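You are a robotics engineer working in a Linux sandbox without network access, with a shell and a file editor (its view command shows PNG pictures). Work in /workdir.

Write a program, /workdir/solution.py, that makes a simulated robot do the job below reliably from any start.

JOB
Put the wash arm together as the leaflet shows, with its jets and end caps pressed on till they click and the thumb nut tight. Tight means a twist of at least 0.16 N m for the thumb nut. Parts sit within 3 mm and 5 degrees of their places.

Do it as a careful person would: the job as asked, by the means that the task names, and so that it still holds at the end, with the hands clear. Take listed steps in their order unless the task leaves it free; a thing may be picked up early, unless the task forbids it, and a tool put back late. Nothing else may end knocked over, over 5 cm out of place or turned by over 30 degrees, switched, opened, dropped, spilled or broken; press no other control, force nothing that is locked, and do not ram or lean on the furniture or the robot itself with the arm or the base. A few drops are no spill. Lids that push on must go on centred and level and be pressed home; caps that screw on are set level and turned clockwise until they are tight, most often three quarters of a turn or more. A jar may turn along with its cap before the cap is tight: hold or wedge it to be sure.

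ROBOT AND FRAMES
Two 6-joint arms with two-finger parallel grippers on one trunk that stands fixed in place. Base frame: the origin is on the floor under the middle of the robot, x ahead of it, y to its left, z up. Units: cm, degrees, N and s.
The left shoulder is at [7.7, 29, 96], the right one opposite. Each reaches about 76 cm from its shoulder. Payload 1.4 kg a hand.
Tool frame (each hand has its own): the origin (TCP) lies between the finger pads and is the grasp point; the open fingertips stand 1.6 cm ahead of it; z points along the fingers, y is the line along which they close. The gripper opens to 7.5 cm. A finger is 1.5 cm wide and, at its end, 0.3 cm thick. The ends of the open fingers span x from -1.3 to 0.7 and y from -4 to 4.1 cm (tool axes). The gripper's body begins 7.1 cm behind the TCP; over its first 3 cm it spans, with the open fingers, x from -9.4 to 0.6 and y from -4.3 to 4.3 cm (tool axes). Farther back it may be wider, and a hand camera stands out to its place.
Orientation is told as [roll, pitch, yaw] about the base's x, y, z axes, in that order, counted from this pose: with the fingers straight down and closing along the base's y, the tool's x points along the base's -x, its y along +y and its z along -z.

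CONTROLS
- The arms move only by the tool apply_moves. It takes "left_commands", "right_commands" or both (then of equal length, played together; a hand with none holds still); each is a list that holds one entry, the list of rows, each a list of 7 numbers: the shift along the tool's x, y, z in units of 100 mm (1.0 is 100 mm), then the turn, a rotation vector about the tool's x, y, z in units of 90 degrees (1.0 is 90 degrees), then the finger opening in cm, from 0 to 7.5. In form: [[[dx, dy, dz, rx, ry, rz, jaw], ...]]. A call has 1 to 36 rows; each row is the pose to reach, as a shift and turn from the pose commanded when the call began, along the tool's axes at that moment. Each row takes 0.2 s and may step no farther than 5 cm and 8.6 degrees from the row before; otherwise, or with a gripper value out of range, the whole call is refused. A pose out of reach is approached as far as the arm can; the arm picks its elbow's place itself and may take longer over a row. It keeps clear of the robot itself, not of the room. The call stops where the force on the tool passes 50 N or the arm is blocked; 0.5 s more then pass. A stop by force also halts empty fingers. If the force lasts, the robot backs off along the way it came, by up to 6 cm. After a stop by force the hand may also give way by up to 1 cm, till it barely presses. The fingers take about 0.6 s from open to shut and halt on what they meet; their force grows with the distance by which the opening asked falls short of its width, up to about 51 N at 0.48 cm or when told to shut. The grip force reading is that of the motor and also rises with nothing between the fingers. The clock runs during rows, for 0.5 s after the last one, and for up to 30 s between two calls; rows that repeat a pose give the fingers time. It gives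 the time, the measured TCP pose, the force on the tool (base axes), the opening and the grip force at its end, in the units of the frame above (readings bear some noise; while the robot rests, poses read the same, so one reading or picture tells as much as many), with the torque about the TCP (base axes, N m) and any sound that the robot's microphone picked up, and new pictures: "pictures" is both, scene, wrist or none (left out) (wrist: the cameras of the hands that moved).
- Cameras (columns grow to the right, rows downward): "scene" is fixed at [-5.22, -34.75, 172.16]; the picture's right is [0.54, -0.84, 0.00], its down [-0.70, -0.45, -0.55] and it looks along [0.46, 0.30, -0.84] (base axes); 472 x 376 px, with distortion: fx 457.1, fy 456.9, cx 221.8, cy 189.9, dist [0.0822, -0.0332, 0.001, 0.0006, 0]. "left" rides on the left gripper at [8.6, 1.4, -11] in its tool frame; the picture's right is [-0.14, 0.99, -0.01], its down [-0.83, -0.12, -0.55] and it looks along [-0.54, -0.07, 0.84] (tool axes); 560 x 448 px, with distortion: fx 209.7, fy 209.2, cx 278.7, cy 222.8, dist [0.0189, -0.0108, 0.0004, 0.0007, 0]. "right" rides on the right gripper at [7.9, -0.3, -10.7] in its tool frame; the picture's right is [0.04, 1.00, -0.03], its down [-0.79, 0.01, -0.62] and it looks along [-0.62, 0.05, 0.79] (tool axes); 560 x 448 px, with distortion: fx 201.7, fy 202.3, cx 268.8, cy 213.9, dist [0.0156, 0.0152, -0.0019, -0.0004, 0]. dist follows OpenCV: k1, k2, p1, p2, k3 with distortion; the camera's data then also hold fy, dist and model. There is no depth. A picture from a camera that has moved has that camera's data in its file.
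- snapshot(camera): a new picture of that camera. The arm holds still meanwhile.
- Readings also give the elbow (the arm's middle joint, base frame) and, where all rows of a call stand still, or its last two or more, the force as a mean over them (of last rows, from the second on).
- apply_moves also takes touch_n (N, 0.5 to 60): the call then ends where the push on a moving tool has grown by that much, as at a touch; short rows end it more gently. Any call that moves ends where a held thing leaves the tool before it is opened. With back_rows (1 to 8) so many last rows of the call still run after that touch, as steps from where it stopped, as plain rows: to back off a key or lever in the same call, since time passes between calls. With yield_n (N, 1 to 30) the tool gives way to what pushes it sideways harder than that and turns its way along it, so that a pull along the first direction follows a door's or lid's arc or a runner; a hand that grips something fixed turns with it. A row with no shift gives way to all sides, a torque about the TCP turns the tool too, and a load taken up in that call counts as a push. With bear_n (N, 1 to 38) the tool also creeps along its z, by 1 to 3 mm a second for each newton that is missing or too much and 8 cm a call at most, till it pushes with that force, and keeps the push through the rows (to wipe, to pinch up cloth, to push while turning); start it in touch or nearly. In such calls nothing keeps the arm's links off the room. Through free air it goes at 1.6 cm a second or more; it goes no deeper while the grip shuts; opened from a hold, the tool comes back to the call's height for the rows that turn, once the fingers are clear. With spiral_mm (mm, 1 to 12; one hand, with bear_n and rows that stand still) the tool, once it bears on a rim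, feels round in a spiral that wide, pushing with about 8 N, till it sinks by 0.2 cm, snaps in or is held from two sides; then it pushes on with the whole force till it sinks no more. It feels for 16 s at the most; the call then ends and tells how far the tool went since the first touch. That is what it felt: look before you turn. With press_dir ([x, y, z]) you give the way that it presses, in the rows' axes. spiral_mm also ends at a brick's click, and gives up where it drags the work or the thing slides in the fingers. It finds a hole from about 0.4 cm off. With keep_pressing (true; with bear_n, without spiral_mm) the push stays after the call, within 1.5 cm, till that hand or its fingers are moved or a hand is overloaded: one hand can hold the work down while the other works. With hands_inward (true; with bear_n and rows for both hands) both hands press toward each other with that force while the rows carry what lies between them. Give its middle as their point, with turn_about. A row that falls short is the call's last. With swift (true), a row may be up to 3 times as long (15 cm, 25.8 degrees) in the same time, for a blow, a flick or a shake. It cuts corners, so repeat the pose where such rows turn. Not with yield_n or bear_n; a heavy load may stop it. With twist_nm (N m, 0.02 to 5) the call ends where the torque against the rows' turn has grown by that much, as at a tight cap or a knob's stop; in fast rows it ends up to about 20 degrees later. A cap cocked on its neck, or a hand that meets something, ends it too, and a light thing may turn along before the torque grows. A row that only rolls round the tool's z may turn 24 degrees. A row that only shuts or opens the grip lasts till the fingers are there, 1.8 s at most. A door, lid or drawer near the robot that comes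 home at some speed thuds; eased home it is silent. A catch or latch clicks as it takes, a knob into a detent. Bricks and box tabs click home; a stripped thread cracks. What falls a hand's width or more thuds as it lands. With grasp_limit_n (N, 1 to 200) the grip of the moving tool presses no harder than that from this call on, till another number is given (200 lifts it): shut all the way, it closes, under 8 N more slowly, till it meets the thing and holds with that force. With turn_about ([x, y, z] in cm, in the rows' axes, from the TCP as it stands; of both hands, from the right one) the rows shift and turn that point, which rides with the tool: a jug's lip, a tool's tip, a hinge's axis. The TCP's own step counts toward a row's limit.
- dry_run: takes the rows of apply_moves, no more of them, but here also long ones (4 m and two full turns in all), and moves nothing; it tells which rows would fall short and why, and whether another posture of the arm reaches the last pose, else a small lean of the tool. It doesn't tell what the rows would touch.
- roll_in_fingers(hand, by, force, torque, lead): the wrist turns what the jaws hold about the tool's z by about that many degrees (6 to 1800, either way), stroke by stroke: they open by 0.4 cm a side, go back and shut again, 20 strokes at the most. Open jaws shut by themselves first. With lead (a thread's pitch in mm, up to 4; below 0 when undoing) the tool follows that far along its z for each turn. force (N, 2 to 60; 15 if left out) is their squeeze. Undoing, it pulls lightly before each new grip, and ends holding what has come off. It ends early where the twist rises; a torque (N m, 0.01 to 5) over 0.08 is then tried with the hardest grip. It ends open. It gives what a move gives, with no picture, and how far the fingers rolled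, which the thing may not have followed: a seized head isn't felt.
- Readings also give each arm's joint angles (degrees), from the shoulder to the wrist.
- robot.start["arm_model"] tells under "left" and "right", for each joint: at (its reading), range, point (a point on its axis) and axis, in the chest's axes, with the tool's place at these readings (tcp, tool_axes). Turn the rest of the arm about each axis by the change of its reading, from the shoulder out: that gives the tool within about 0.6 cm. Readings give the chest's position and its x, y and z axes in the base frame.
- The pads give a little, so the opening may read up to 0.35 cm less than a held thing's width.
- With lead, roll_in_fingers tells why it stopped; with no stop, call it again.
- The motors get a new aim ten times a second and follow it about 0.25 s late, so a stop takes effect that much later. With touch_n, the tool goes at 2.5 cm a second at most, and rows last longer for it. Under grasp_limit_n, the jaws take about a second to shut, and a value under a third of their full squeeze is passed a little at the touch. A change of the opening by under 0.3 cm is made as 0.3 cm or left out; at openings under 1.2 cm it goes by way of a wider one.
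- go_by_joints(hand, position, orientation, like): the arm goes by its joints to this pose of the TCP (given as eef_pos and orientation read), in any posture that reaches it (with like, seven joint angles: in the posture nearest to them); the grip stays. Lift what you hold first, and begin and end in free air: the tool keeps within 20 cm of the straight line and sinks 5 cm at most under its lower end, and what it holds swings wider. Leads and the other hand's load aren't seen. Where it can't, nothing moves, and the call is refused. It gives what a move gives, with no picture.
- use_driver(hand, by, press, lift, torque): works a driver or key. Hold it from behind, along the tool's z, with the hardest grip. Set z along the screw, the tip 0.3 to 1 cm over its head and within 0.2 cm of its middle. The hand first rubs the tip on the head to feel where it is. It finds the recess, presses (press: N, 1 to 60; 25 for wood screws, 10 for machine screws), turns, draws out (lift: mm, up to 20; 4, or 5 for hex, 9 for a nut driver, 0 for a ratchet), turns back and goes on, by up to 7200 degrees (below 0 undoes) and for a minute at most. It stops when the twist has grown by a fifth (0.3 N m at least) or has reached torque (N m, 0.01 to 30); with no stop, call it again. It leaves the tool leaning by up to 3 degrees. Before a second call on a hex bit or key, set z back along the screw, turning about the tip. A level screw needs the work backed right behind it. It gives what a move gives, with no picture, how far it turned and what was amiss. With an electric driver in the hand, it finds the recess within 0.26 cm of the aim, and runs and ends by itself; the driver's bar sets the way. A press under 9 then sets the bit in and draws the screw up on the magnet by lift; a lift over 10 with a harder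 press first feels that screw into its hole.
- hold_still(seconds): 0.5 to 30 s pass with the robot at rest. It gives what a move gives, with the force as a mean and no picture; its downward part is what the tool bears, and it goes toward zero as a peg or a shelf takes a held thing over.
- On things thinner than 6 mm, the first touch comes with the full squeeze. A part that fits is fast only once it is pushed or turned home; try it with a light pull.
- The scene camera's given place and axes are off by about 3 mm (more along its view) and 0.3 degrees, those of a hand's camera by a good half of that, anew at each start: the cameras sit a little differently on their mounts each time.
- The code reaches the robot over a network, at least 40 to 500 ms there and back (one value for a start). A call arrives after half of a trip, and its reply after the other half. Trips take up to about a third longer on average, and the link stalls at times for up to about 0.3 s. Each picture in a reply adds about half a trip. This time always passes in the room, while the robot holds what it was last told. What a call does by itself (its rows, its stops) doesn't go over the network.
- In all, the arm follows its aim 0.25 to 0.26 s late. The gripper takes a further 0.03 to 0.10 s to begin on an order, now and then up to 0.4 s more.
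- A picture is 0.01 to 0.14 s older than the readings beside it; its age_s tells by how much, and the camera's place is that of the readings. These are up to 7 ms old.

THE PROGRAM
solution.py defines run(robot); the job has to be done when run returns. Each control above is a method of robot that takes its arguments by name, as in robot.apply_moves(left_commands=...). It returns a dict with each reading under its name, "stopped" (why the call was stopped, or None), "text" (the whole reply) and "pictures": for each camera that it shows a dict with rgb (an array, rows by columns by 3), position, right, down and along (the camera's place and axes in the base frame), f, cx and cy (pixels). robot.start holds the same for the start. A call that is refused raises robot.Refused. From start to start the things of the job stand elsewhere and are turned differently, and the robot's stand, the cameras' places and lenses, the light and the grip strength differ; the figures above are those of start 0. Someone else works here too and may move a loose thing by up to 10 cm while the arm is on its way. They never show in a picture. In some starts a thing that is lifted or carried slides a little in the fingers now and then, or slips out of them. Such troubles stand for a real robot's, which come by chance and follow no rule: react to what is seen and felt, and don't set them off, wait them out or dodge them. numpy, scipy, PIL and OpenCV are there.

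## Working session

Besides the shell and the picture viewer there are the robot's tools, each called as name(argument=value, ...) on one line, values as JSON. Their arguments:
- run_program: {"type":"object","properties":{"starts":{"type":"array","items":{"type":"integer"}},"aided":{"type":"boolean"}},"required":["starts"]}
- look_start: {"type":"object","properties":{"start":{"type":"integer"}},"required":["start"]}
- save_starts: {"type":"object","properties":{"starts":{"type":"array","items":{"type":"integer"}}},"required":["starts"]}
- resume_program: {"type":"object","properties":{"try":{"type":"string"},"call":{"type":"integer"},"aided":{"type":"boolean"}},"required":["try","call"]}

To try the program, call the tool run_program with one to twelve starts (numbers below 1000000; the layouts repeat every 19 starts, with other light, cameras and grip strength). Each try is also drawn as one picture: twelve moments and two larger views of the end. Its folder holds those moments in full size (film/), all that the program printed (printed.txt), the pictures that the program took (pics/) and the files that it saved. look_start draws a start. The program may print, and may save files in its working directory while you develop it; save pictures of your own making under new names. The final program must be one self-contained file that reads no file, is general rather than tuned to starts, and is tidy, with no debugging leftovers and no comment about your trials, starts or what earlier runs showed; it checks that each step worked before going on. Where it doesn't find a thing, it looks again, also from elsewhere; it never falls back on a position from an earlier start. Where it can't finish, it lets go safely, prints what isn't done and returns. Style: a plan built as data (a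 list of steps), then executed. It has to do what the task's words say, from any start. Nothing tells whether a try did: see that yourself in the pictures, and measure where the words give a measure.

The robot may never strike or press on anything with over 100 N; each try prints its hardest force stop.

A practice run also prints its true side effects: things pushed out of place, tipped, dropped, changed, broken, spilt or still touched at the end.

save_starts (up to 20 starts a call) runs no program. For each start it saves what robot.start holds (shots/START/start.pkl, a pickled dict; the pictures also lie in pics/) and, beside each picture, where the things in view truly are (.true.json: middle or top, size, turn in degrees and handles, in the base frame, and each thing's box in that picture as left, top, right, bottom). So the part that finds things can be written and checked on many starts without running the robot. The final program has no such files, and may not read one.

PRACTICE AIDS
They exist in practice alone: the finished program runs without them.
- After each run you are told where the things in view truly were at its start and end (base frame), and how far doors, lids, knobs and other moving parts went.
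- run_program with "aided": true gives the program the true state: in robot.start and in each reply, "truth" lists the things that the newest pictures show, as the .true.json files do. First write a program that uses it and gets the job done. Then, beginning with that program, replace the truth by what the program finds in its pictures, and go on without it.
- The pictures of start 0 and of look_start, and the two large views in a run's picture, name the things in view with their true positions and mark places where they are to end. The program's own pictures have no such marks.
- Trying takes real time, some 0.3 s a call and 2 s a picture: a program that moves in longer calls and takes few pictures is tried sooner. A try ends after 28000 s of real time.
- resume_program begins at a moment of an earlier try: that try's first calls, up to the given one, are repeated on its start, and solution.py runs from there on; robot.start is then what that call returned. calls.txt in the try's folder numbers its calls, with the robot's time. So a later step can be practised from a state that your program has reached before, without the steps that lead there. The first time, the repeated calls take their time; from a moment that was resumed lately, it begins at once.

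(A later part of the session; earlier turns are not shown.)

```bash
cd /workdir && cat src/1_head.py src/6_arm.py src/7_plan.py
```

```text
"""Puts the wash arm together as its leaflet shows.

One Kalman filter holds the places of all things and the errors of both arms, and
every hand picture refines it. PLAN lists the leaflet's steps; each is carried out
and checked before the next. Lengths are in cm and angles in radians unless a name
says otherwise. The table frame is the base frame moved up to the table top.
"""
import itertools
from collections import Counter
from dataclasses import dataclass, field, replace

import cv2
import numpy as np
from scipy.spatial import cKDTree
from scipy.spatial.transform import Rotation

DEG = np.pi / 180
UP = np.array([0.0, 0.0, 1.0])


@dataclass(frozen=True)
class Shape:
    """A round thing at its nominal size, and the colour of its upper face."""
    profile: tuple                  # (radius, height) from the foot up
    bore: float = 0.0               # radius of the hole seen from above
    flat: bool = False              # measured by its upper face, not by its outline
    hue: tuple = None               # middle and spread, in degrees
    grey: tuple = None              # least and greatest brightness against the table's

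    @property
    def radius(self):
        return max(radius for radius, _ in self.profile)

    @property
    def height(self):
        return self.profile[-1][1]

    @property
    def centre(self):
        """The height of the point that pictures measure."""
        return self.height if self.flat else self.height / 2

    @property
    def steel(self):
        return not (self.hue or self.grey)


def drum(radius, height, bevel=0.05):
    return (radius - bevel, 0), (radius, bevel), (radius, height - bevel), (radius - bevel, height)


JET = ((0.75, 0), (0.8, 0.05), (0.8, 1.2), (0.5, 1.7))
SHAPES = {
    "wash jet": Shape(JET, hue=(222, 22)),
    "wide jet": Shape(JET, hue=(2, 24)),
    "end cap": Shape(drum(1.15, 1.5, 0.15), grey=(0, 0.65)),
    "bearing sleeve": Shape(drum(1.2, 2.0), 0.65, flat=True, grey=(0.6, 9)),
    "rinse arm": Shape(drum(1.6, 1.5), 0.65, flat=True, grey=(0, 1)),
    "thrust ring": Shape(drum(1.25, 1.1), 0.65, hue=(128, 28)),
    "thumb nut": Shape(drum(1.5, 1.6), 0.42, flat=True, hue=(45, 18)),
    "nipple": Shape(drum(0.35, 0.8), 0.2, flat=True),
    "spigot": Shape(drum(0.65, 0.8), 0.4, flat=True),
    "nozzle": Shape(((0.42, 0), (0.17, 0.35))),
}

# The wash arm and the rinse arm at nominal size: places along them, and heights.
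NIPPLES = (-12.6, -10.0, -7.4, -4.8, 4.8, 7.4, 10.0, 12.6)
SPIGOTS = (-15.6, 15.6)
NOZZLES = (-12.0, -8.4, -4.8, 4.8, 8.4, 12.0)
DECK, NIPPLE_TOP, HUB_TOP, SHAFT_TOP, SPINDLE_TOP = 1.8, 2.6, 2.4, 7.0, 8.6
NOZZLE_FOOT = 1.5
PITCH = 0.125
TRAY_FLOOR = 0.4
FOOTPRINTS = {"wash arm": (15.6, 2.6), "rinse arm": (12.0, 1.2)}    # half length, half width
BODIES = {      # upright cylinders that stand for them: place along, top, radius
    "wash arm": [(at, DECK, 2.4 - abs(at) / 20) for at in range(-16, 17, 2)]
    + [(0, HUB_TOP, 2.8), (0, SPINDLE_TOP, 0.6)],
    "rinse arm": [(at, NOZZLE_FOOT, 0.8) for at in np.linspace(-12.4, 12.4, 25)],
}
ROWS = {
    "wash arm": [("nipple", at, DECK) for at in NIPPLES]
    + [("spigot", at, DECK) for at in SPIGOTS],
    "rinse arm": [("rinse arm", 0.0, 0.0)] + [("nozzle", at, NOZZLE_FOOT) for at in NOZZLES],
}

# A finger in tool axes, from tip to root: z, least x, greatest x, thickness.
FINGER = np.array([[1.6, -0.5, 0.55, 0.25], [-1.4, -3.2, 0.7, 0.65],
                   [-5.4, -7.0, 0.7, 2.35], [-6.6, -8.0, 0.7, 2.35]])


class Trouble(Exception):
    """A step did not go as planned."""


class Halt(Trouble):
    """A move ended early."""


# ---------------------------------------------------------------- geometry

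def turn(vector):
    return cv2.Rodrigues(np.asarray(vector, float))[0]


def turn_vector(matrix):
    return Rotation.from_matrix(matrix).as_rotvec()


def pose(rotation=np.eye(3), position=(0, 0, 0)):
    matrix = np.eye(4)
    matrix[:3, :3], matrix[:3, 3] = rotation, position
    return matrix


def inverse(matrix):
    return pose(matrix[:3, :3].T, -matrix[:3, 3] @ matrix[:3, :3])


def apply(matrix, points):
    return np.asarray(points) @ matrix[:3, :3].T + matrix[:3, 3]


def shifted(matrix, shift):
    return pose(matrix[:3, :3], matrix[:3, 3] + shift)


def difference(goal, start):
    """The shift and the turn, in fixed axes, that lead from one pose to another."""
    return np.r_[goal[:3, 3] - start[:3, 3], turn_vector(goal[:3, :3] @ start[:3, :3].T)]


def direction(angle):
    return np.array([np.cos(angle), np.sin(angle), 0.0])


def bearing(vector):
    return np.arctan2(vector[1], vector[0])


def heading_of(tool):
    return bearing(tool[:3, 1]) - np.pi / 2


def wrap(angle, period=2 * np.pi):
    return (angle + period / 2) % period - period / 2


def length(vectors):
    return np.linalg.norm(vectors, axis=-1)


CIRCLE = np.array([direction(a) for a in np.arange(48) * np.pi / 24])
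FINGERS_DOWN = np.diag([-1.0, 1.0, -1.0])
# ---------------------------------------------------------------- moving an arm

PAD = np.array([0.0, 0.0, 1.15])    # where things are held, in tool axes
FINGERTIP = np.array([0.45, 0.0, 1.6])   # the lowest point of the shut, leaning fingers
HEADROOM = 3.6                      # of the pads over what they pass on their way


def stance(point, heading, lean):
    """The tool pose with the pads at a point and the fingers leaning toward a heading."""
    rotation = turn(UP * heading) @ turn([0, -lean, 0]) @ FINGERS_DOWN
    return pose(rotation, point - rotation @ PAD)


class Arm:
    """Moves one arm to poses in the table frame, against its joints' friction."""
    STIFFNESS = np.array([80.0, 80, 80, 10, 10, 10])                # N m / rad
    FRICTION = np.array([0.4, 1.1, 0.8, 0.6, 0.6, 0.6]) * DEG       # how far a joint trails

    def __init__(self, robot, side, world):
        self.robot, self.side, self.world = robot, side, world
        self.links = Linkage(side, robot.start, world.state)
        self.commanded, self.joints = self.links.read(robot.start)
        picture = robot.start["pictures"][side]
        axes = Rotation.from_matrix(np.c_[picture["right"], picture["down"], picture["along"]])
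        self.bracket = inverse(self.links.forward(self.joints)[0]) @ pose(axes.as_matrix(), picture["position"])
        self.width = self.jaw = min(robot.start[f"{side}_width"], 7.5)
        self.aim, self.droop = self.joints, np.zeros(6)
        self.reply, self.in_step, self.snapped = robot.start, False, False
        self.load = None

    def tool(self):
        return self.links.true(self.joints)[0]

    def pad(self):
        return apply(self.tool(), PAD)

    def mount(self):
        error = self.world.state[self.side, "mount"]
        return self.bracket @ pose(turn(error[3:]), error[:3])

    def azimuth(self, point):
        return bearing(point - self.links.base)

    def posture(self, goal, least_bend=28, yielding=False):
        """Joint angles for a pose, or None; a yielding arm stops short of its joints' limits."""
        azimuth = self.azimuth(goal[:3, 3])
        roll = wrap(heading_of(goal) - azimuth)
        joints = self.links.solve(goal, np.array([-azimuth, 0.7, 1.4, 0.8, 1.57, roll]))
        if joints is None or joints[2] < least_bend * DEG:
            return None
        within = np.clip(joints, *(self.links.limits + np.radians([4, -4])).T)
        return within if np.abs(within - joints).max() <= yielding * 25 * DEG else None

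    def nearest(self, goal):
        """Joint angles for a pose, drawn in toward the shoulder as far as need be."""
        inward = -direction(self.azimuth(goal[:3, 3]))
        for pull in np.arange(0, 25, 0.7):
            joints = self.posture(shifted(goal, inward * pull), yielding=True)
            if joints is not None:
                return joints
        raise Trouble(f"the {self.side} hand can't reach a place")

    def note(self, reply):
        before, (measured, self.joints) = self.joints, self.links.read(reply)
        self.reply, self.width = reply, reply[f"{self.side}_width"]
        self.snapped |= any(word in str(reply.get("heard")) for word in ("snap", "click"))
        self.links.moved(self.joints - before)
        halted = reply["stopped"] or "out of reach" in reply["text"]
        if halted:
            self.commanded, self.aim, self.in_step = measured, self.joints, False
        if self.load and (self.width < 0.6 or "left the tool" in str(reply["stopped"])):
            part = self.load
            self.world.lose(part)
            raise Trouble(f"the {part.name} slipped out of the fingers")
        if halted:
            raise Halt(reply["stopped"] or f"the {self.side} hand fell short")

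    def twist(self):
        """How hard the work resists a clockwise turn, in N m, the joints' friction included."""
        return self.reply[f"{self.side}_moment"][2]

    def play(self, postures, look=False, **options):
        """Goes through a list of joint angles; with look, gives the view at their end."""
        poses = [self.commanded]
        for joints in postures:
            last, step = poses[-1], difference(self.links.forward(joints)[0], poses[-1])
            count = int(max(length(step[:3]) / 3.5, length(step[3:]) / (7.5 * DEG))) + 1
            poses += [pose(turn(step[3:] * k / count) @ last[:3, :3], last[:3, 3] + step[:3] * k / count)
                      for k in range(1, count + 1)]
        for first in range(1, len(poses), 36):
            part = poses[first:first + 36]
            steps = [inverse(self.commanded) @ goal for goal in part]
            rows = [np.r_[step[:3, 3] / 10, turn_vector(step[:3, :3]) / (90 * DEG), self.jaw].tolist()
                    for step in steps]
            pictures = "wrist" if look and part[-1] is poses[-1] else "none"
            reply = self.robot.apply_moves(**{f"{self.side}_commands": [rows]}, pictures=pictures, **options)
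            self.commanded, self.aim = part[-1], postures[-1]
            self.note(reply)
        return self.world.look(self, self.reply["pictures"][self.side]) if look else None

    def grip(self, opening, **options):
        self.jaw = float(np.clip(opening, 0, 7.5))
        self.play([self.aim] * 4, **options)

    def jump(self, goal):
        """Goes to a pose by the joints, which also tells anew what pose is commanded."""
        self.aim = self.nearest(goal)
        tool = self.links.forward(self.aim)[0]
        angles = Rotation.from_matrix(tool[:3, :3] @ FINGERS_DOWN).as_euler("xyz", degrees=True)
        reply = self.robot.go_by_joints(hand=self.side, position=tool[:3, 3].tolist(), orientation=angles.tolist())
        self.commanded, self.in_step = tool, True
        self.note(reply)

    def shaken(self, postures, strength=1.0):
        """The postures with a small tremble that keeps the joints from sticking."""
        swing = (-1.0) ** np.arange(1, len(postures) + 1) * strength
        return list(np.array(postures) + np.outer(swing, self.FRICTION * [1, 1, -1, 1, 1, 1]))

    def settle(self, goal, look=True, rows=3):
        """Goes to a nearby pose and lets the tremble die away there."""
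        joints = self.nearest(goal) - self.droop
        way = [self.aim + (joints - self.aim) * min(k / rows, 1) for k in range(1, rows + 12)]
        return self.play(self.shaken(way, np.minimum(np.arange(len(way))[::-1] / 6, 1.7)), look)

    def hover(self, goal):
        """Settles at a pose in free air, and learns how far the joints droop there."""
        view = self.settle(goal)
        self.droop += 0.3 * np.clip(self.joints - self.aim - self.droop, -self.FRICTION, self.FRICTION)
        return view

    def rise(self, height, look=False):
        """Goes straight up by a height, slowly at first."""
        start = self.tool()
        lifts = [lift for lift in (0.2, 0.5, 0.9, 1.4, 2.0, 2.8, 3.8, 5.0, 6.5) if lift < height]
        way = self.shaken([self.nearest(shifted(start, UP * lift)) for lift in lifts])
        return self.play(way + [self.nearest(shifted(start, UP * height))] * (1 + look), look)

    def travel(self, goal, look=False):
        """Goes over everything to a pose, swinging sideways at the nearer of the two ends."""
        if not self.in_step:
            self.play([self.nearest(self.overhead(self.tool(), 6))])
            self.jump(self.tool())
        start = self.tool()
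        corners = [apply(start, PAD), apply(goal, PAD)]
        near, far = sorted(corners, key=lambda corner: corner[0])
        if far[0] > near[0] + 3 and abs(far[1] - near[1]) > 8:
            corners.insert(1, np.r_[max(near[0], min(far[0], 38)), far[1:]])
        run = np.r_[0, np.cumsum(length(np.diff(corners, axis=0)) + 1e-6)]
        spin = difference(goal, start)[3:]
        way = []
        for share in np.linspace(0, 1, int(run[-1] / 3) + 2):
            rotation = turn(spin * share) @ start[:3, :3]
            point = [np.interp(share * run[-1], run, axis) for axis in np.transpose(corners)]
            way.append(self.overhead(pose(rotation, point - rotation @ PAD)))
        return self.play([self.nearest(step) for step in way + [goal] * (1 + look)], look)

    def overhead(self, tool, extra=0.0):
        """A pose, raised if need be to clear whatever stands near it."""
        posts, pad = self.world.posts(), apply(tool, PAD)
        width = 5 + 13 * bool(self.load and self.load.name in BODIES)
        tops = posts[:, 2] - np.maximum(length(posts[:, :2] - pad[:2]) - posts[:, 3] - width, 0)
        return shifted(tool, UP * max(max(tops.max(), 2.4) + HEADROOM + extra - pad[2], 0))

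    def look(self):
        return self.world.look(self, self.robot.snapshot(camera=self.side)["pictures"][self.side])

    def nudge(self, point, shift):
        """Moves a point that rides with the tool a little sideways, by the wrist alone."""
        tool, jacobian = self.links.true(self.joints)
        slopes = (jacobian[:3] + np.cross(jacobian[3:].T, point - tool[:3, 3]).T)[:2, 3:5]
        change = np.linalg.solve(slopes, shift[:2])
        aim, pulse = self.aim.copy(), np.zeros(6)
        aim[3:5], pulse[3:5] = self.joints[3:5] + change, np.clip(2 * change, -0.4 * DEG, 0.4 * DEG)
        self.play([aim + pulse, aim])

    def swing(self, point):
        """How a point that rides with the tool moves as the shoulder alone turns."""
        tool, jacobian = self.links.true(self.joints)
        return jacobian[:3, 1] + np.cross(jacobian[3:, 1], point - tool[:3, 3])

    def loaded(self, joints, force, twist=0.0):
        """What to command for the tool to bear down, and twist clockwise, at these joint angles."""
        jacobian = self.links.true(joints)[1]
        return joints - (jacobian[2] * force / 100 + jacobian[5] * twist) / self.STIFFNESS

    def lower(self, point, depth):
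        """Brings a point that rides with the tool down by the shoulder alone."""
        angle = depth / -self.swing(point)[2] + 0.7 * self.FRICTION[1]
        last = self.aim.copy()
        last[1] = self.joints[1] - self.droop[1] + angle
        self.play([self.aim + (last - self.aim) * share for share in (0.3, 0.5, 0.65, 0.8, 0.9, 1)])

    def bear(self, force, twist=0.0, look=False):
        """Presses straight down with a force and a clockwise twist, which are brought on evenly."""
        last = self.loaded(self.joints - self.droop, force, twist)
        return self.play([self.aim + (last - self.aim) * k / 6 for k in range(1, 7)], look)

    def wind(self, pivot, angle, force, **options):
        """Turns the tool clockwise round an upright line while it bears down."""
        start, count = self.tool(), int(abs(angle) / (5 * DEG)) + 2
        spins = [turn(-UP * part) for part in np.linspace(0, angle, count)]
        way = [self.nearest(pose(spin, pivot - spin @ pivot) @ start) for spin in spins]
        self.play([self.loaded(joints - self.droop, force) for joints in way], **options)

    def release(self, opening):
        """Eases off any force, then opens the fingers."""
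        for _ in range(2):
            self.bear(0)
        self.grip(opening)
# ---------------------------------------------------------------- choosing a grasp

GRASP_HEIGHTS = {"wash jet": 0.9, "wide jet": 0.9, "end cap": 0.95, "bearing sleeve": 1.3,
                 "rinse arm": 0.95, "thrust ring": 0.8, "thumb nut": 1.2}
JAW_ROOM = 1.4                      # how much wider than a part the fingers open
LEANS = np.array([14, 18, 22, 26, 31, 37, 43]) * DEG


@dataclass(frozen=True, order=True)
class Approach:
    """A way for a hand to stand at a place, and how awkward it is."""
    cost: float
    heading: float = 0.0


def gripper_points(arm, opening):
    """Points all over the fingers, the gripper's body and the camera, in tool axes."""
    points = [arm.mount()[:3, 3] + corner for corner in itertools.product((-2.4, -0.8, 0.8, 2.4), repeat=3)]
    points += itertools.product(np.linspace(-9.4, 0.6, 6), np.linspace(-4.3, 4.3, 6), [-7.1])
    for z in (1.6, 1.2, 0.7, 0.1, -0.6, -1.4, -2.4, -3.4, -4.4, -5.4):
        back, front, thickness = (np.interp(-z, -FINGER[:, 0], column) for column in FINGER.T[1:])
        points += [(x, side * (opening / 2 + y), z) for x in np.linspace(back, front, 7)
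                   for y in (0, thickness + 0.1) for side in (-1, 1)]
    return np.array(points)


def crowding(points, posts):
    """A cost that grows as points come near the things that stand on the table."""
    beside = length(points[:, None, :2] - posts[:, :2]) - posts[:, 3]
    room = np.maximum(beside, points[:, 2:] - posts[:, 2]).min(0)
    return np.square(np.maximum(0.45 + 0.05 * posts[:, 2] - room, 0) / 0.5).sum()


def approach(arm, point, lean, opening, posts, headings=None, facing=None):
    """The least awkward way for an arm to bring its pads to a point at a given lean."""
    azimuth, best = arm.azimuth(point), Approach(np.inf)
    body = gripper_points(arm, opening)
    posts = posts[(length(posts[:, :2] - point[:2]) < 20) & (posts[:, 2] > point[2] - 0.7)]
    options = []
    for heading in azimuth + np.arange(-75, 76, 15) * DEG if headings is None else headings:
        aside = wrap(heading - azimuth)
        wrist = point - direction(heading) * 25.5 * np.sin(lean - 10 * DEG)
        if 17 < length((wrist - arm.links.base)[:2]) < 55 and abs(aside) < 110 * DEG:
            cost = (aside / (65 * DEG)) ** 2 + crowding(apply(stance(point, heading, lean), body), posts)
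            cost += 0 if facing is None else 2.5 * np.sin(heading - facing) ** 4
            options.append(Approach(cost, heading))
    for option in sorted(options):
        if option.cost < best.cost:
            joints = arm.posture(stance(point, option.heading, lean), least_bend=31)
            if joints is not None:
                stretch = max(60 * DEG - joints[2], 0) / (16 * DEG)
                best = min(best, Approach(option.cost + stretch ** 2, option.heading))
    return best
```

```bash
cd /workdir && cat src/8_job.py dev/hook.py
```

```text
# ---------------------------------------------------------------- the job

@dataclass(frozen=True)
class Step:
    """One part of the leaflet: what goes on, by what means, and where along and above the wash arm."""
    part: str
    means: str
    along: float
    height: float


PLAN = [
    *(Step("wash jet", "click_on", along, DECK) for along in (4.8, 7.4, 10.0, -4.8, -7.4, -10.0)),
    *(Step("wide jet", "click_on", along, DECK) for along in (12.6, -12.6)),
    *(Step("end cap", "click_on", along, DECK) for along in (15.6, -15.6)),
    Step("bearing sleeve", "slide_on", 0.0, HUB_TOP),
    Step("rinse arm", "slide_on", 0.0, 4.4),
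    Step("thrust ring", "slide_on", 0.0, 5.9),
    Step("thumb nut", "screw_on", 0.0, SHAFT_TOP),
]
TIGHT = 0.16        # N m
MOST_TURNS = 14
ATTEMPTS = 6
FIRST_LOOKS = [(36, 18), (44, 12), (47, 26), (38, 2), (50, 8), (36, -6), (44, -4), (32, 10)]
LOOKS = [(-14, 26), (-3, 30), (-10, 14), (-13, 36), (-23, 27), (4, 22), (2, 6), (-12, 3)]     # from the hub, on either side


class Job:
    """Carries out the steps of the plan."""

    def __init__(self, robot):
        self.robot, self.world = robot, World(robot.start)
        self.arms = self.left, self.right = [Arm(robot, side, self.world) for side in ("left", "right")]
        self.working, self.steps = set(self.arms), list(PLAN)
        for arm in self.arms:
            self.world.look(arm, robot.start["pictures"][arm.side])

    @property
    def wash_arm(self):
        return self.world.wash_arm

    def seat(self, step, height=None):
        return self.world.point(self.wash_arm, step.along, step.height if height is None else height)

    def width_of(self, name):
        return 2 * SHAPES[name].radius * self.world.scale

    # ------------------------------------------------------------ looking

    def park(self, arm):
        """Draws an arm back to its own side, clear of the work and of the other arm."""
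        outward = np.sign(arm.links.base[1])
        room = self.world.point(self.wash_arm)[1] * outward + 15 if self.wash_arm else -6
        azimuth = outward * np.arcsin(np.clip(room / 22, -0.42, 0.42))
        arm.travel(stance(arm.links.base + 22 * direction(azimuth) + 22 * UP, azimuth, 0))
        self.working.discard(arm)

    def use(self, arm):
        for other in self.working - {arm}:
            self.park(other)
        self.working = {arm}

    def look_at(self, arm, spot):
        self.use(arm)
        offset = np.r_[spot[:2], 0] - arm.links.base
        reach, azimuth = np.clip(length(offset), 28, 48), bearing(offset)
        arm.jaw = 0.0
        arm.travel(stance(arm.links.base + reach * direction(azimuth) + 17 * UP, azimuth, 16 * DEG), look=True)

    def count(self, name):
        return sum(thing.trust > 1.2 for thing in self.world.loose(name))

    def look_beside(self, arm, ahead, aside):
        self.look_at(arm, self.world.point(self.wash_arm) + [ahead, aside * np.sign(arm.links.base[1]), 0])

    def search(self, wanted, looks):
        """Looks over the table until the wanted numbers of parts are known."""
        while self.world.falls:
            spot = self.world.falls.pop()
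            self.look_at(min(self.arms, key=lambda arm: length(spot - arm.links.base)), spot)
        for arm in sorted(self.arms, key=lambda arm: arm not in self.working):
            for look in looks:
                if any(self.count(name) < number for name, number in wanted.items()):
                    self.look_beside(arm, *look)

    def forget(self):
        self.world.forget()
        for arm in self.arms:
            arm.links.forget()

    def survey(self):
        """Maps the table and gauges both arms by it, anew if the pictures don't agree."""
        for again in range(3):
            if again:
                self.forget()
            for spot in FIRST_LOOKS * 2:
                if not self.world.found:
                    self.look_at(self.left if spot[1] > 0 else self.right, spot)
            if not self.world.found:
                raise Trouble("the wash arm was not found")
            for arm, looks in (self.left, [(0, 0)] + LOOKS[:3]), (self.right, LOOKS[:3]):
                for look in looks:
                    self.look_beside(arm, *look)
            if not self.world.surprised:
                break
        self.search(Counter(step.part for step in self.steps), LOOKS[3:])

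    # ------------------------------------------------------------ fetching

    def to_part(self, arm, part, lean):
        headings = None
        if part.name == "rinse arm":
            headings = self.world.angle(part) + np.array([-15, 0, 15, 165, 180, 195]) * DEG
        point = self.world.point(part, 0, GRASP_HEIGHTS[part.name])
        return approach(arm, point, lean, self.width_of(part.name) + JAW_ROOM, self.world.posts(part), headings)

    def to_seat(self, arm, step, lean):
        point, posts = self.seat(step, step.height + GRASP_HEIGHTS[step.part]), self.world.posts()
        posts = posts[length(posts[:, :2] - point[:2]) > 0.5]
        return approach(arm, point, lean, self.width_of(step.part) + 0.6, posts,
                        facing=self.world.angle(self.wash_arm) - np.pi / 2)

    def fetch(self, step):
        """Picks up a part for a step, by way of the table and the other hand if that is easier."""
        steepest = LEANS[0 if step.along else 2]
        for relays in range(3):
            self.search({step.part: 1}, LOOKS)
            ways = [(arm, lean) for arm in self.arms for lean in LEANS]
            taking = {(arm, lean, part): self.to_part(arm, part, lean).cost + ((lean - LEANS[0]) / (14 * DEG)) ** 2
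                      for arm, lean in ways for part in self.world.loose(step.part) if part.trust > 1.2}
            fitting = {(arm, lean): self.to_seat(arm, step, lean).cost + (max(lean - steepest, 0) / (9 * DEG)) ** 2
                       for arm, lean in ways}
            by_relay = min(taking.values(), default=np.inf) + min(fitting.values()) + 2.5
            if by_relay == np.inf:
                raise Trouble(f"no {step.part} was found within reach")
            arm, lean, part = min(taking, key=lambda way: taking[way] + fitting[way[:2]])
            direct = taking[arm, lean, part] + fitting[arm, lean]
            if direct < by_relay + 5 * relays or step.part == "rinse arm":
                self.pick(arm, lean, part)
                return arm, self.to_seat(arm, step, lean).heading
            arm, lean, part = min(taking, key=taking.get)
            self.pick(arm, lean, part)
            self.hand_over(arm, lean, *min(fitting, key=fitting.get))
        raise Trouble(f"no hand can bring the {step.part} to its place")

    def pick(self, arm, lean, part):
        world, width = self.world, self.width_of(part.name)
        self.use(arm)
        heading = self.to_part(arm, part, lean).heading

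        def grasp_point():
            if part not in world.things or len(part.missed) > len(part.seen):
                raise Trouble(f"the {part.name} isn't where it was")
            return world.point(part, 0, GRASP_HEIGHTS[part.name])

        arm.jaw = width + JAW_ROOM
        expected = world.point(part, 0, GRASP_HEIGHTS[part.name])
        arm.travel(stance(expected + 4.5 * UP, heading, lean), look=True)
        if length((grasp_point() - arm.pad())[:2]) > 1.2:
            heading = self.to_part(arm, part, lean).heading
            arm.travel(stance(grasp_point() + 4.5 * UP, heading, lean), look=True)
        arm.hover(stance(grasp_point() + 2.0 * UP, heading, lean))
        for _ in range(3):
            arm.hover(stance(grasp_point(), heading, lean))
            if length(grasp_point() - arm.pad()) < 0.2:
                break
        world.state.loosen(part, [0.15, 0.15, 0, 0.02])
        arm.grip(0)
        world.state.observe(lambda: apply(inverse(arm.tool()), world.point(part, 0, GRASP_HEIGHTS[part.name]))[1],
                            arm.links.keys + [part], 0.0, 0.03)
        arm.look()
        if abs(arm.width + 0.11 - width) > 0.3 or part not in world.things:
            raise Trouble(f"the fingers didn't close on the {part.name}")
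        world.attach(part, arm)
        arm.rise(4.0)

    def hand_over(self, arm, lean, taker, takers_lean):
        """Stands the held part on a bare spot of the table that the taker reaches well."""
        world, part, hub = self.world, arm.load, self.world.point(self.wash_arm)
        spots = [hub + [ahead, aside, 0] for ahead in range(-13, 0, 2) for aside in range(-16, 17, 2)]
        spots = [spot for spot in spots if min(world.gap(t, spot) for t in world.things if t is not part) > 4.5]

        def remoteness(spot):
            return sum(max(length(spot - hand.links.base) - 38 - slant / (2.3 * DEG), 0) ** 2 / 50
                       for hand, slant in ((arm, lean), (taker, takers_lean))) + length(spot - hub) / 30

        spot = min(spots, key=remoteness)
        view = arm.travel(world.carrying(part, spot + 6 * UP, arm.azimuth(spot)), look=True)
        spot = min(spots, key=lambda spot: remoteness(spot) + view.roughness(spot))
        arm.travel(world.carrying(part, spot + 2.5 * UP, arm.azimuth(spot)))
        arm.hover(world.carrying(part, spot + 0.5 * UP, arm.azimuth(spot)))
        arm.lower(world.point(part), world.point(part)[2] + 0.4)
        world.detach(part)
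        world.state.loosen(part, [0.1, 0.1, 0.3, 0])
        part.level = 0.0
        world.state.observe(lambda: world.state[part][2], [part], part.level, 0.02)
        arm.release(self.width_of(part.name) + 2 * JAW_ROOM)
        arm.rise(4.5, look=True)

    # ------------------------------------------------------------ fitting

    def shake_up(self, arm, angle=0.6 * DEG):
        """Allows for a push having moved the wash arm and bent the robot's arm a little."""
        self.world.state.loosen(self.wash_arm, [0.12, 0.12, 0, angle])
        self.world.state.loosen((arm.side, "field"), [0.06] * 3 + [0.1 * DEG] * 3)

    def line_up(self, arm, heading, mouth):
        """Holds the part just over a point, so that the shoulder alone brings it down on it."""
        world, part = self.world, arm.load
        looked = True
        for tries in range(20):
            foot = world.point(part)
            arc = arm.swing(foot)
            gap = foot[2] - mouth()[2]
            miss = mouth() - foot + arc / arc[2] * gap
            if not 0.2 < gap < 0.9 or length(miss) > 0.5:
                looked = arm.hover(world.carrying(part, mouth() + arc / arc[2] * 0.55, heading()))
            elif length(miss) > 0.05 + 0.005 * tries:
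                looked = arm.nudge(foot, miss)
            elif looked:
                break
            else:
                looked = arm.look()
        return world.point(part)[2] - mouth()[2]

    def carry_to(self, arm, heading, mouth):
        """Brings the held part over a point of the wash arm, and follows that if it has been moved."""
        world, wash_arm = self.world, self.wash_arm
        for height in (0, 0, 5, 0, 9, 0):
            spot = (world.point(wash_arm) - [height, 0, 0] if height else mouth()) * [1, 1, 0]
            above = spot + UP * (SPINDLE_TOP * world.scale + 2 + height)
            arm.travel(world.carrying(arm.load, above, heading()), look=True)
            in_sight = len(wash_arm.seen) >= max(3, 2 * len(wash_arm.missed))
            if in_sight and length((spot - mouth())[:2]) < 1.5:
                return arm.travel(world.carrying(arm.load, mouth() + 2 * UP, heading()))
        raise Trouble("the wash arm isn't where it was")

    def touch_down(self, arm, heading, mouth):
        """Sets the held part on a point with a light push; gives how far below the point it got."""
        gap = self.line_up(arm, heading, mouth)
        arm.lower(self.world.point(arm.load), gap + 0.6)
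        self.shake_up(arm)
        arm.bear(5, look=True)
        return (mouth() - self.world.point(arm.load))[2]

    def gauge(self, arm, mouth):
        """Learns where the part sits in the fingers from its resting at a mouth's height, and lifts it."""
        world, part = self.world, arm.load
        world.state.loosen(part, [0.3, 0.3, 0.3, 0])
        arm.look()
        world.state.observe(lambda: (world.point(part) - mouth())[2], arm.links.keys + [part, "scale"], 0.0, 0.03)
        self.shake_up(arm)
        arm.rise(1.2)

    def set_on(self, arm, heading, mouth, depth):
        """Brings the held part into a mouth, where it should sink by a depth."""
        def rim():
            return mouth() + direction(heading() + np.pi / 2) * 0.7

        self.carry_to(arm, heading, mouth)
        for attempt in range(5):
            if depth < 0.5 and attempt % 2 == 0:
                self.touch_down(arm, heading, rim)
                self.gauge(arm, mouth)
            arm.snapped = False
            if self.touch_down(arm, heading, mouth) > 0.55 * depth:
                return
            self.gauge(arm, mouth)
        raise Trouble(f"the {arm.load.name} doesn't find its seat")

    def click_on(self, step, arm, heading):
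        self.set_on(arm, lambda: heading, lambda: self.seat(step, NIPPLE_TOP), 0.28 if step.part == "end cap" else 0.7)
        for force in (14, 21, 28):
            if not arm.snapped:
                arm.bear(force)
        self.leave(step, arm)
        for force in (36, 46, 46):
            if not arm.snapped:
                self.press_home(step, arm, heading, force)
        if not arm.snapped:
            print(f"no click was heard from a {step.part}")

    def leave(self, step, arm):
        """Lets go of a fitted part."""
        self.world.fit(arm.load, step.along, step.height)
        self.shake_up(arm)
        arm.release(self.width_of(step.part) + (0.6 if step.along else JAW_ROOM))
        arm.rise(2.5 if step.along else self.seat(step, SPINDLE_TOP)[2] + 2.5 - arm.pad()[2], look=True)

    def press_home(self, step, arm, heading, force):
        """Presses on a part's top with the shut fingertips."""
        rotation = arm.tool()[:3, :3]

        def above(height):
            top = self.seat(step, step.height + SHAPES[step.part].height)
            return pose(rotation, top + height * UP - rotation @ FINGERTIP)

        arm.grip(0)
        arm.hover(above(0.7))
        for _ in range(3):
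            tip = apply(arm.tool(), FINGERTIP)
            arc, miss = arm.swing(tip), apply(above(0.15), FINGERTIP) - tip
            gap = -miss[2]
            miss += arc / arc[2] * gap
            if length(miss) < 0.1:
                break
            arm.nudge(tip, miss)
        arm.lower(tip, gap + 0.2)
        for share in (0.15, 0.55, 0.8, 1.0):
            if not arm.snapped:
                arm.bear(share * force)
        self.shake_up(arm)
        arm.release(0)
        arm.rise(2.0, look=True)

    def slide_on(self, step, arm, heading):
        world, part = self.world, arm.load

        def mouth():
            return self.seat(step, SPINDLE_TOP)

        def crosswise():
            askew = wrap(world.angle(self.wash_arm) + np.pi / 2 - world.angle(part), np.pi)
            return heading_of(arm.tool()) + askew if step.part == "rinse arm" else heading

        self.carry_to(arm, crosswise, mouth)
        for _ in range(5):
            gap = self.line_up(arm, crosswise, mouth)
            arm.lower(world.point(part), gap + 0.4)
            for height in (SHAFT_TOP + 0.4, SHAFT_TOP - 1.0, step.height - 0.2):
                self.shake_up(arm)
                arm.settle(world.carrying(part, self.seat(step, height), crosswise()), rows=8)
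                if world.point(part)[2] > self.seat(step, max(height, step.height))[2] + 0.6:
                    break
            else:
                break
            arm.rise(mouth()[2] + 1.5 - world.point(part)[2], look=True)
        else:
            raise Trouble(f"the {step.part} doesn't go down the spindle")
        arm.bear(6, look=True)
        self.leave(step, arm)

    def screw_on(self, step, arm, heading):
        nut = arm.load
        self.set_on(arm, lambda: heading, lambda: self.seat(step, SPINDLE_TOP), 0.45)
        self.leave(replace(step, height=self.world.point(nut)[2] / self.world.scale), arm)
        self.tighten(nut)

    def sweep(self, arm, lean, point):
        """The headings, in clockwise order, that an arm takes with ease round a point."""
        headings = arm.azimuth(point) + np.arange(85, -86, -10) * DEG
        easy = [arm.posture(stance(point, heading, lean), least_bend=40) is not None for heading in headings]
        runs = [[heading for heading, _ in run] for fits, run in itertools.groupby(zip(headings, easy), lambda pair: pair[1])
                if fits]
        return max(runs, key=len, default=[])

    def take_hold(self, arm, part, lean, heading):
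        """Shuts the fingers on a part that sits on the spindle, without pushing it aside."""
        def middle():
            return self.world.point(part, 0, GRASP_HEIGHTS[part.name])

        for _ in range(4):
            self.shake_up(arm)
            arm.hover(stance(middle(), heading, lean))
            if length(middle() - arm.pad()) < 0.3:
                break
        for _ in range(3):
            if length((middle() - arm.pad())[:2]) > 0.08:
                arm.nudge(arm.pad(), middle() - arm.pad())
        arm.grip(0, grasp_limit_n=35)
        if abs(arm.width + 0.11 - self.width_of(part.name)) > 0.35:
            raise Trouble(f"the fingers didn't close on the {part.name}")

    def tighten(self, nut):
        world = self.world

        def middle():
            return world.point(nut, 0, GRASP_HEIGHTS[nut.name])

        arm, lean = max(itertools.product(self.arms, LEANS), key=lambda way: len(self.sweep(*way, middle())) - way[1] / (5 * DEG))
        self.use(arm)
        arm.jaw = opening = self.width_of(nut.name) + 2 * JAW_ROOM
        arm.travel(stance(middle() + 3 * UP, self.sweep(arm, lean, middle())[0], lean), look=True)
        turned, tight = 0.0, False
        while not tight and turned < MOST_TURNS * 2 * np.pi:
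            headings = self.sweep(arm, lean, middle())
            stroke = headings[0] - headings[-1]
            if turned:
                arm.play([arm.nearest(stance(middle(), heading, lean)) - arm.droop for heading in headings[::-1]
                          if wrap(heading - heading_of(arm.tool())) > 0] or [arm.aim])
            self.take_hold(arm, nut, lean, headings[0])
            tight = self.run_down(arm, middle(), stroke) and self.nip_up(arm)
            turned += stroke
            world.state.shift(nut, [0, 0, -PITCH * stroke / (2 * np.pi), 0], [0, 0, 0.03, 0])
            arm.release(opening)
        self.shake_up(arm, 8 * DEG)
        arm.rise(4, look=True)
        if not tight:
            raise Trouble("the thumb nut doesn't get tight")

    def run_down(self, arm, pivot, stroke):
        """Turns the nut through one stroke; tells whether it met its seat."""
        try:
            arm.wind(pivot, stroke, 6, twist_nm=0.12)
        except Halt:
            return True
        return arm.twist() > 0.13

    def nip_up(self, arm):
        """Twists the nut harder by degrees; tells whether it stood a twist that makes it tight."""
        arm.grip(0, grasp_limit_n=200)
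        twists = []
        for twist in (0.35, 0.4, 0.45, 0.5, 0.55, 0.6, 0.65, 0.7):
            arm.bear(8, twist)
            twists.append(arm.twist())
            if sum(twist > TIGHT + 0.13 for twist in twists) >= 2:
                return True
        return np.median(twists) > TIGHT + 0.07

    # ------------------------------------------------------------ the whole

    def recover(self):
        """Gets the working hand free and clear after a mishap."""
        for arm in self.working:
            if arm.load is None:
                arm.grip(max(arm.jaw, arm.width + 1))
            arm.rise(4.0, look=True)
            if arm.load:
                self.hand_over(arm, LEANS[2], arm, LEANS[0])

    def do(self, step):
        for attempt in range(ATTEMPTS):
            try:
                if attempt % 3 == 2:
                    self.forget()
                    self.survey()
                return getattr(self, step.means)(step, *self.fetch(step))
            except Trouble as trouble:
                print(f"{step.part}: {trouble}; trying again")
                self.recover()
        raise Trouble(f"the {step.part} could not be fitted")


def run(robot):
    job = Job(robot)
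    try:
        job.survey()
        while job.steps:
            job.world.sought = {step.part for step in job.steps}
            job.do(job.steps[0])
            job.steps.pop(0)
    except Trouble as trouble:
        print(f"Stopped: {trouble}. Not fitted: {', '.join(step.part for step in job.steps)}.")
    for arm in list(job.working):
        job.park(arm)
# ======== dev hook
import sys as _sys, os as _os, pickle as _pk, time as _time, traceback as _tb
_sys.path.insert(0,'/workdir/dev')
np.set_printoptions(suppress=True,linewidth=200,precision=2)
_LOG=[];_G=dict(n=0,truth=[],job=None,t=0,calls=0)
_print=print
def print(*a):
    with open('trace.txt','a') as f: _print(*a,file=f)
    if str(a[0])[0] not in ' [=': _print(str(a[0])[-400:].replace('; trying again',''))
def _pack(r):
    r=dict(r);r['pictures']={k:{**p,'rgb':cv2.imencode('.png',p['rgb'])[1]} for k,p in (r.get('pictures') or {}).items()};return r
class _Rob:
    def __init__(s,r): s.r=r;s.start=r.start;s.Refused=r.Refused
    def __getattr__(s,n):
        def f(**k):
            r=getattr(s.r,n)(**k);_LOG.append((n,k,_pack(r)));_G['t']=r.get('t',_G['t']);_G['calls']+=1
            if r.get('pictures') and 'truth' in r: _G['truth']=r['truth']
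            if r.get('heard'): print('   HEARD',r['heard'],'call',_G['calls'])
            if r.get('stopped') or 'out of reach' in r['text']: print('   STOP',r.get('stopped'),'call',_G['calls'])
            return r
        return f
def _short(a):
    if isinstance(a,Arm): return a.side[0].upper()
    if isinstance(a,Thing): return a.name+(str(_G['job'].world.point(a).round(1)) if a in _G['job'].world.things else '')
    if isinstance(a,Step): return f'{a.part}@{a.along}'
    if isinstance(a,float): return '%.0f'%(a/DEG)
    return '' if callable(a) else str(a)
def _trace(cls,n):
    f=getattr(cls,n)
    def g(s,*a,**k):
        print(f"[{_G['calls']} {_G['t']:.0f}s]",n,*map(_short,a));return f(s,*a,**k)
    setattr(cls,n,g)
for _n in 'pick hand_over click_on slide_on screw_on press_home leave recover stand_up straighten survey forget gauge tighten nip_up'.split():
    if hasattr(Job,_n): _trace(Job,_n)
_tw=Arm.twist
def _tw2(s): print('   twist',_tw(s),'w',s.width);return _tw(s)
Arm.twist=_tw2
_look=World.look
def _rel(p,c,a): d=np.array(p)-c;u=direction(a%np.pi);return np.array([d@u,d@np.cross(UP,u),d[2]])
def _look2(W,arm,pic):
    v=_look(W,arm,pic);_G['n']+=1;im=pic['rgb'][...,::-1].copy()
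    for t in W.things:
        for m in t.marks:
            if t.holder not in(None,arm): continue
            p=v.project(W.centre(t,m));c=(0,255,0) if m in t.seen else (0,0,255) if m in t.missed else (0,255,255)
            cv2.circle(im,tuple(np.int32(np.clip(p,-99,999)*8)),10,c,-1,cv2.LINE_AA,3)
    fr=[f.name for f in _tb.extract_stack() if hasattr(Job,f.name) or hasattr(Arm,f.name)];fr=[f for f in fr if f not in('play','do','fetch','settle')][-2:]
    cv2.putText(im,f"{_G['n']} {'.'.join(fr)}",(4,16),0,.5,(255,0,255));cv2.imwrite(f"dbg/{_G['n']:03d}.jpg",im,[1,92])
    w=W.wash_arm;s=f"  #{_G['n']} c{_G['calls']} {arm.side[0]} {'.'.join(fr)} pad{arm.pad()} w{arm.width:.2f}"
    if w: s+=f" wash {len(w.seen)}/{len(w.missed)}"
    o=[t for t in W.things if t is not w];s+=f" parts {sum(len(t.seen) for t in o)}/{sum(len(t.missed) for t in o)}"
    if arm.load and w:
        L=arm.load;e=_rel(W.point(L),W.point(w),W.angle(w));s+=f" load {len(L.seen)}/{len(L.missed)} in{apply(L.grip,W.state[L][:3])} rel{e}"
        T=_G['truth'];tw=[t for t in T if t['name']=='wash arm'];tl=[t for t in T if t['name']==L.name]
        if tw and tl:
            tw=tw[0];tl=min(tl,key=lambda t:length(np.array(t['centre'][:2])-W.point(L)[:2]))
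            s+=f" TRUE{_rel(np.r_[tl['centre'][:2],tl['centre'][2]-tl['size'][2]/2],np.r_[tw['centre'][:2],tw['foot_top_z'][0]],tw['yaw']*DEG)} tilt {tl['tilt']}"
    elif 'pick' in fr and o:
        t=min(o,key=lambda t:length(W.point(t)-arm.pad()));s+=f" off{arm.pad()-W.point(t,0,GRASP_HEIGHTS.get(t.name,0))} {len(t.seen)}/{len(t.missed)}"
    for t in W.things:
        if t.holder is w and w: s+=f" {t.name[:5]} {len(t.seen)}/{len(t.missed)} z{W.state[t][2]/W.scale:.2f}"+(f" a{W.state[t][3]/DEG%180:.1f}" if t.name in ROWS else f" off{arm.pad()-W.point(t,0,1.2)}")
    for t in _G['truth']:
        if t['name'] in SHAPES and t['tilt']>5: s+=f" TILT {t['name']} {t['centre']} {t['tilt']}"
    print(s);return v
World.look=_look2
class _P(_pk.Pickler):
    def persistent_id(s,o):
        if isinstance(o,_Rob): return 'robot'
        if isinstance(o,type) and globals().get(o.__name__) is o and o.__module__==Job.__module__: return o.__name__
class _U(_pk.Unpickler):
    def persistent_load(s,k): return _G['robot'] if k=='robot' else globals()[k]
_do=Job.do
def _do2(s,step):
    k=PLAN.index(step);print(f"=== STEP {k} {_short(step)} call {_G['calls']} t {_G['t']:.0f} scale {s.world.scale:.3f}")
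    with open(f'dbg/step{k}.pkl','wb') as f: _P(f).dump((s,_G['calls'],_G['n']))
    return _do(s,step)
Job.do=_do2
_init=Job.__init__
def _init2(s,robot):
    _G['job']=s
    if RESUME:
        j,_G['calls'],_G['n']=_U(open(f'/workdir/runs/{RESUME[0]}/dbg/step{RESUME[1]}.pkl','rb')).load();s.__dict__.update(j.__dict__);Job.survey=lambda s:None
        Job.do=lambda s,step:_do2(s,step) if PLAN.index(step)>=RESUME[1] else None
    else: _init(s,robot)
Job.__init__=_init2
_run=run;RESUME=None
def run(robot):
    _os.makedirs('dbg',exist_ok=True);open('trace.txt','w');_G['robot']=r=_Rob(robot);_G['truth']=robot.start.get('truth',[]);t0=_time.time()
    try: _run(r)
    except Exception: print(_tb.format_exc())
    finally:
        _pk.dump((_pack(robot.start),_LOG),open('log.pkl','wb'));print(f"END calls {_G['calls']} pics {_G['n']} t {_G['t']:.0f} real {_time.time()-t0:.0f} cpu {_time.process_time():.0f}")
```

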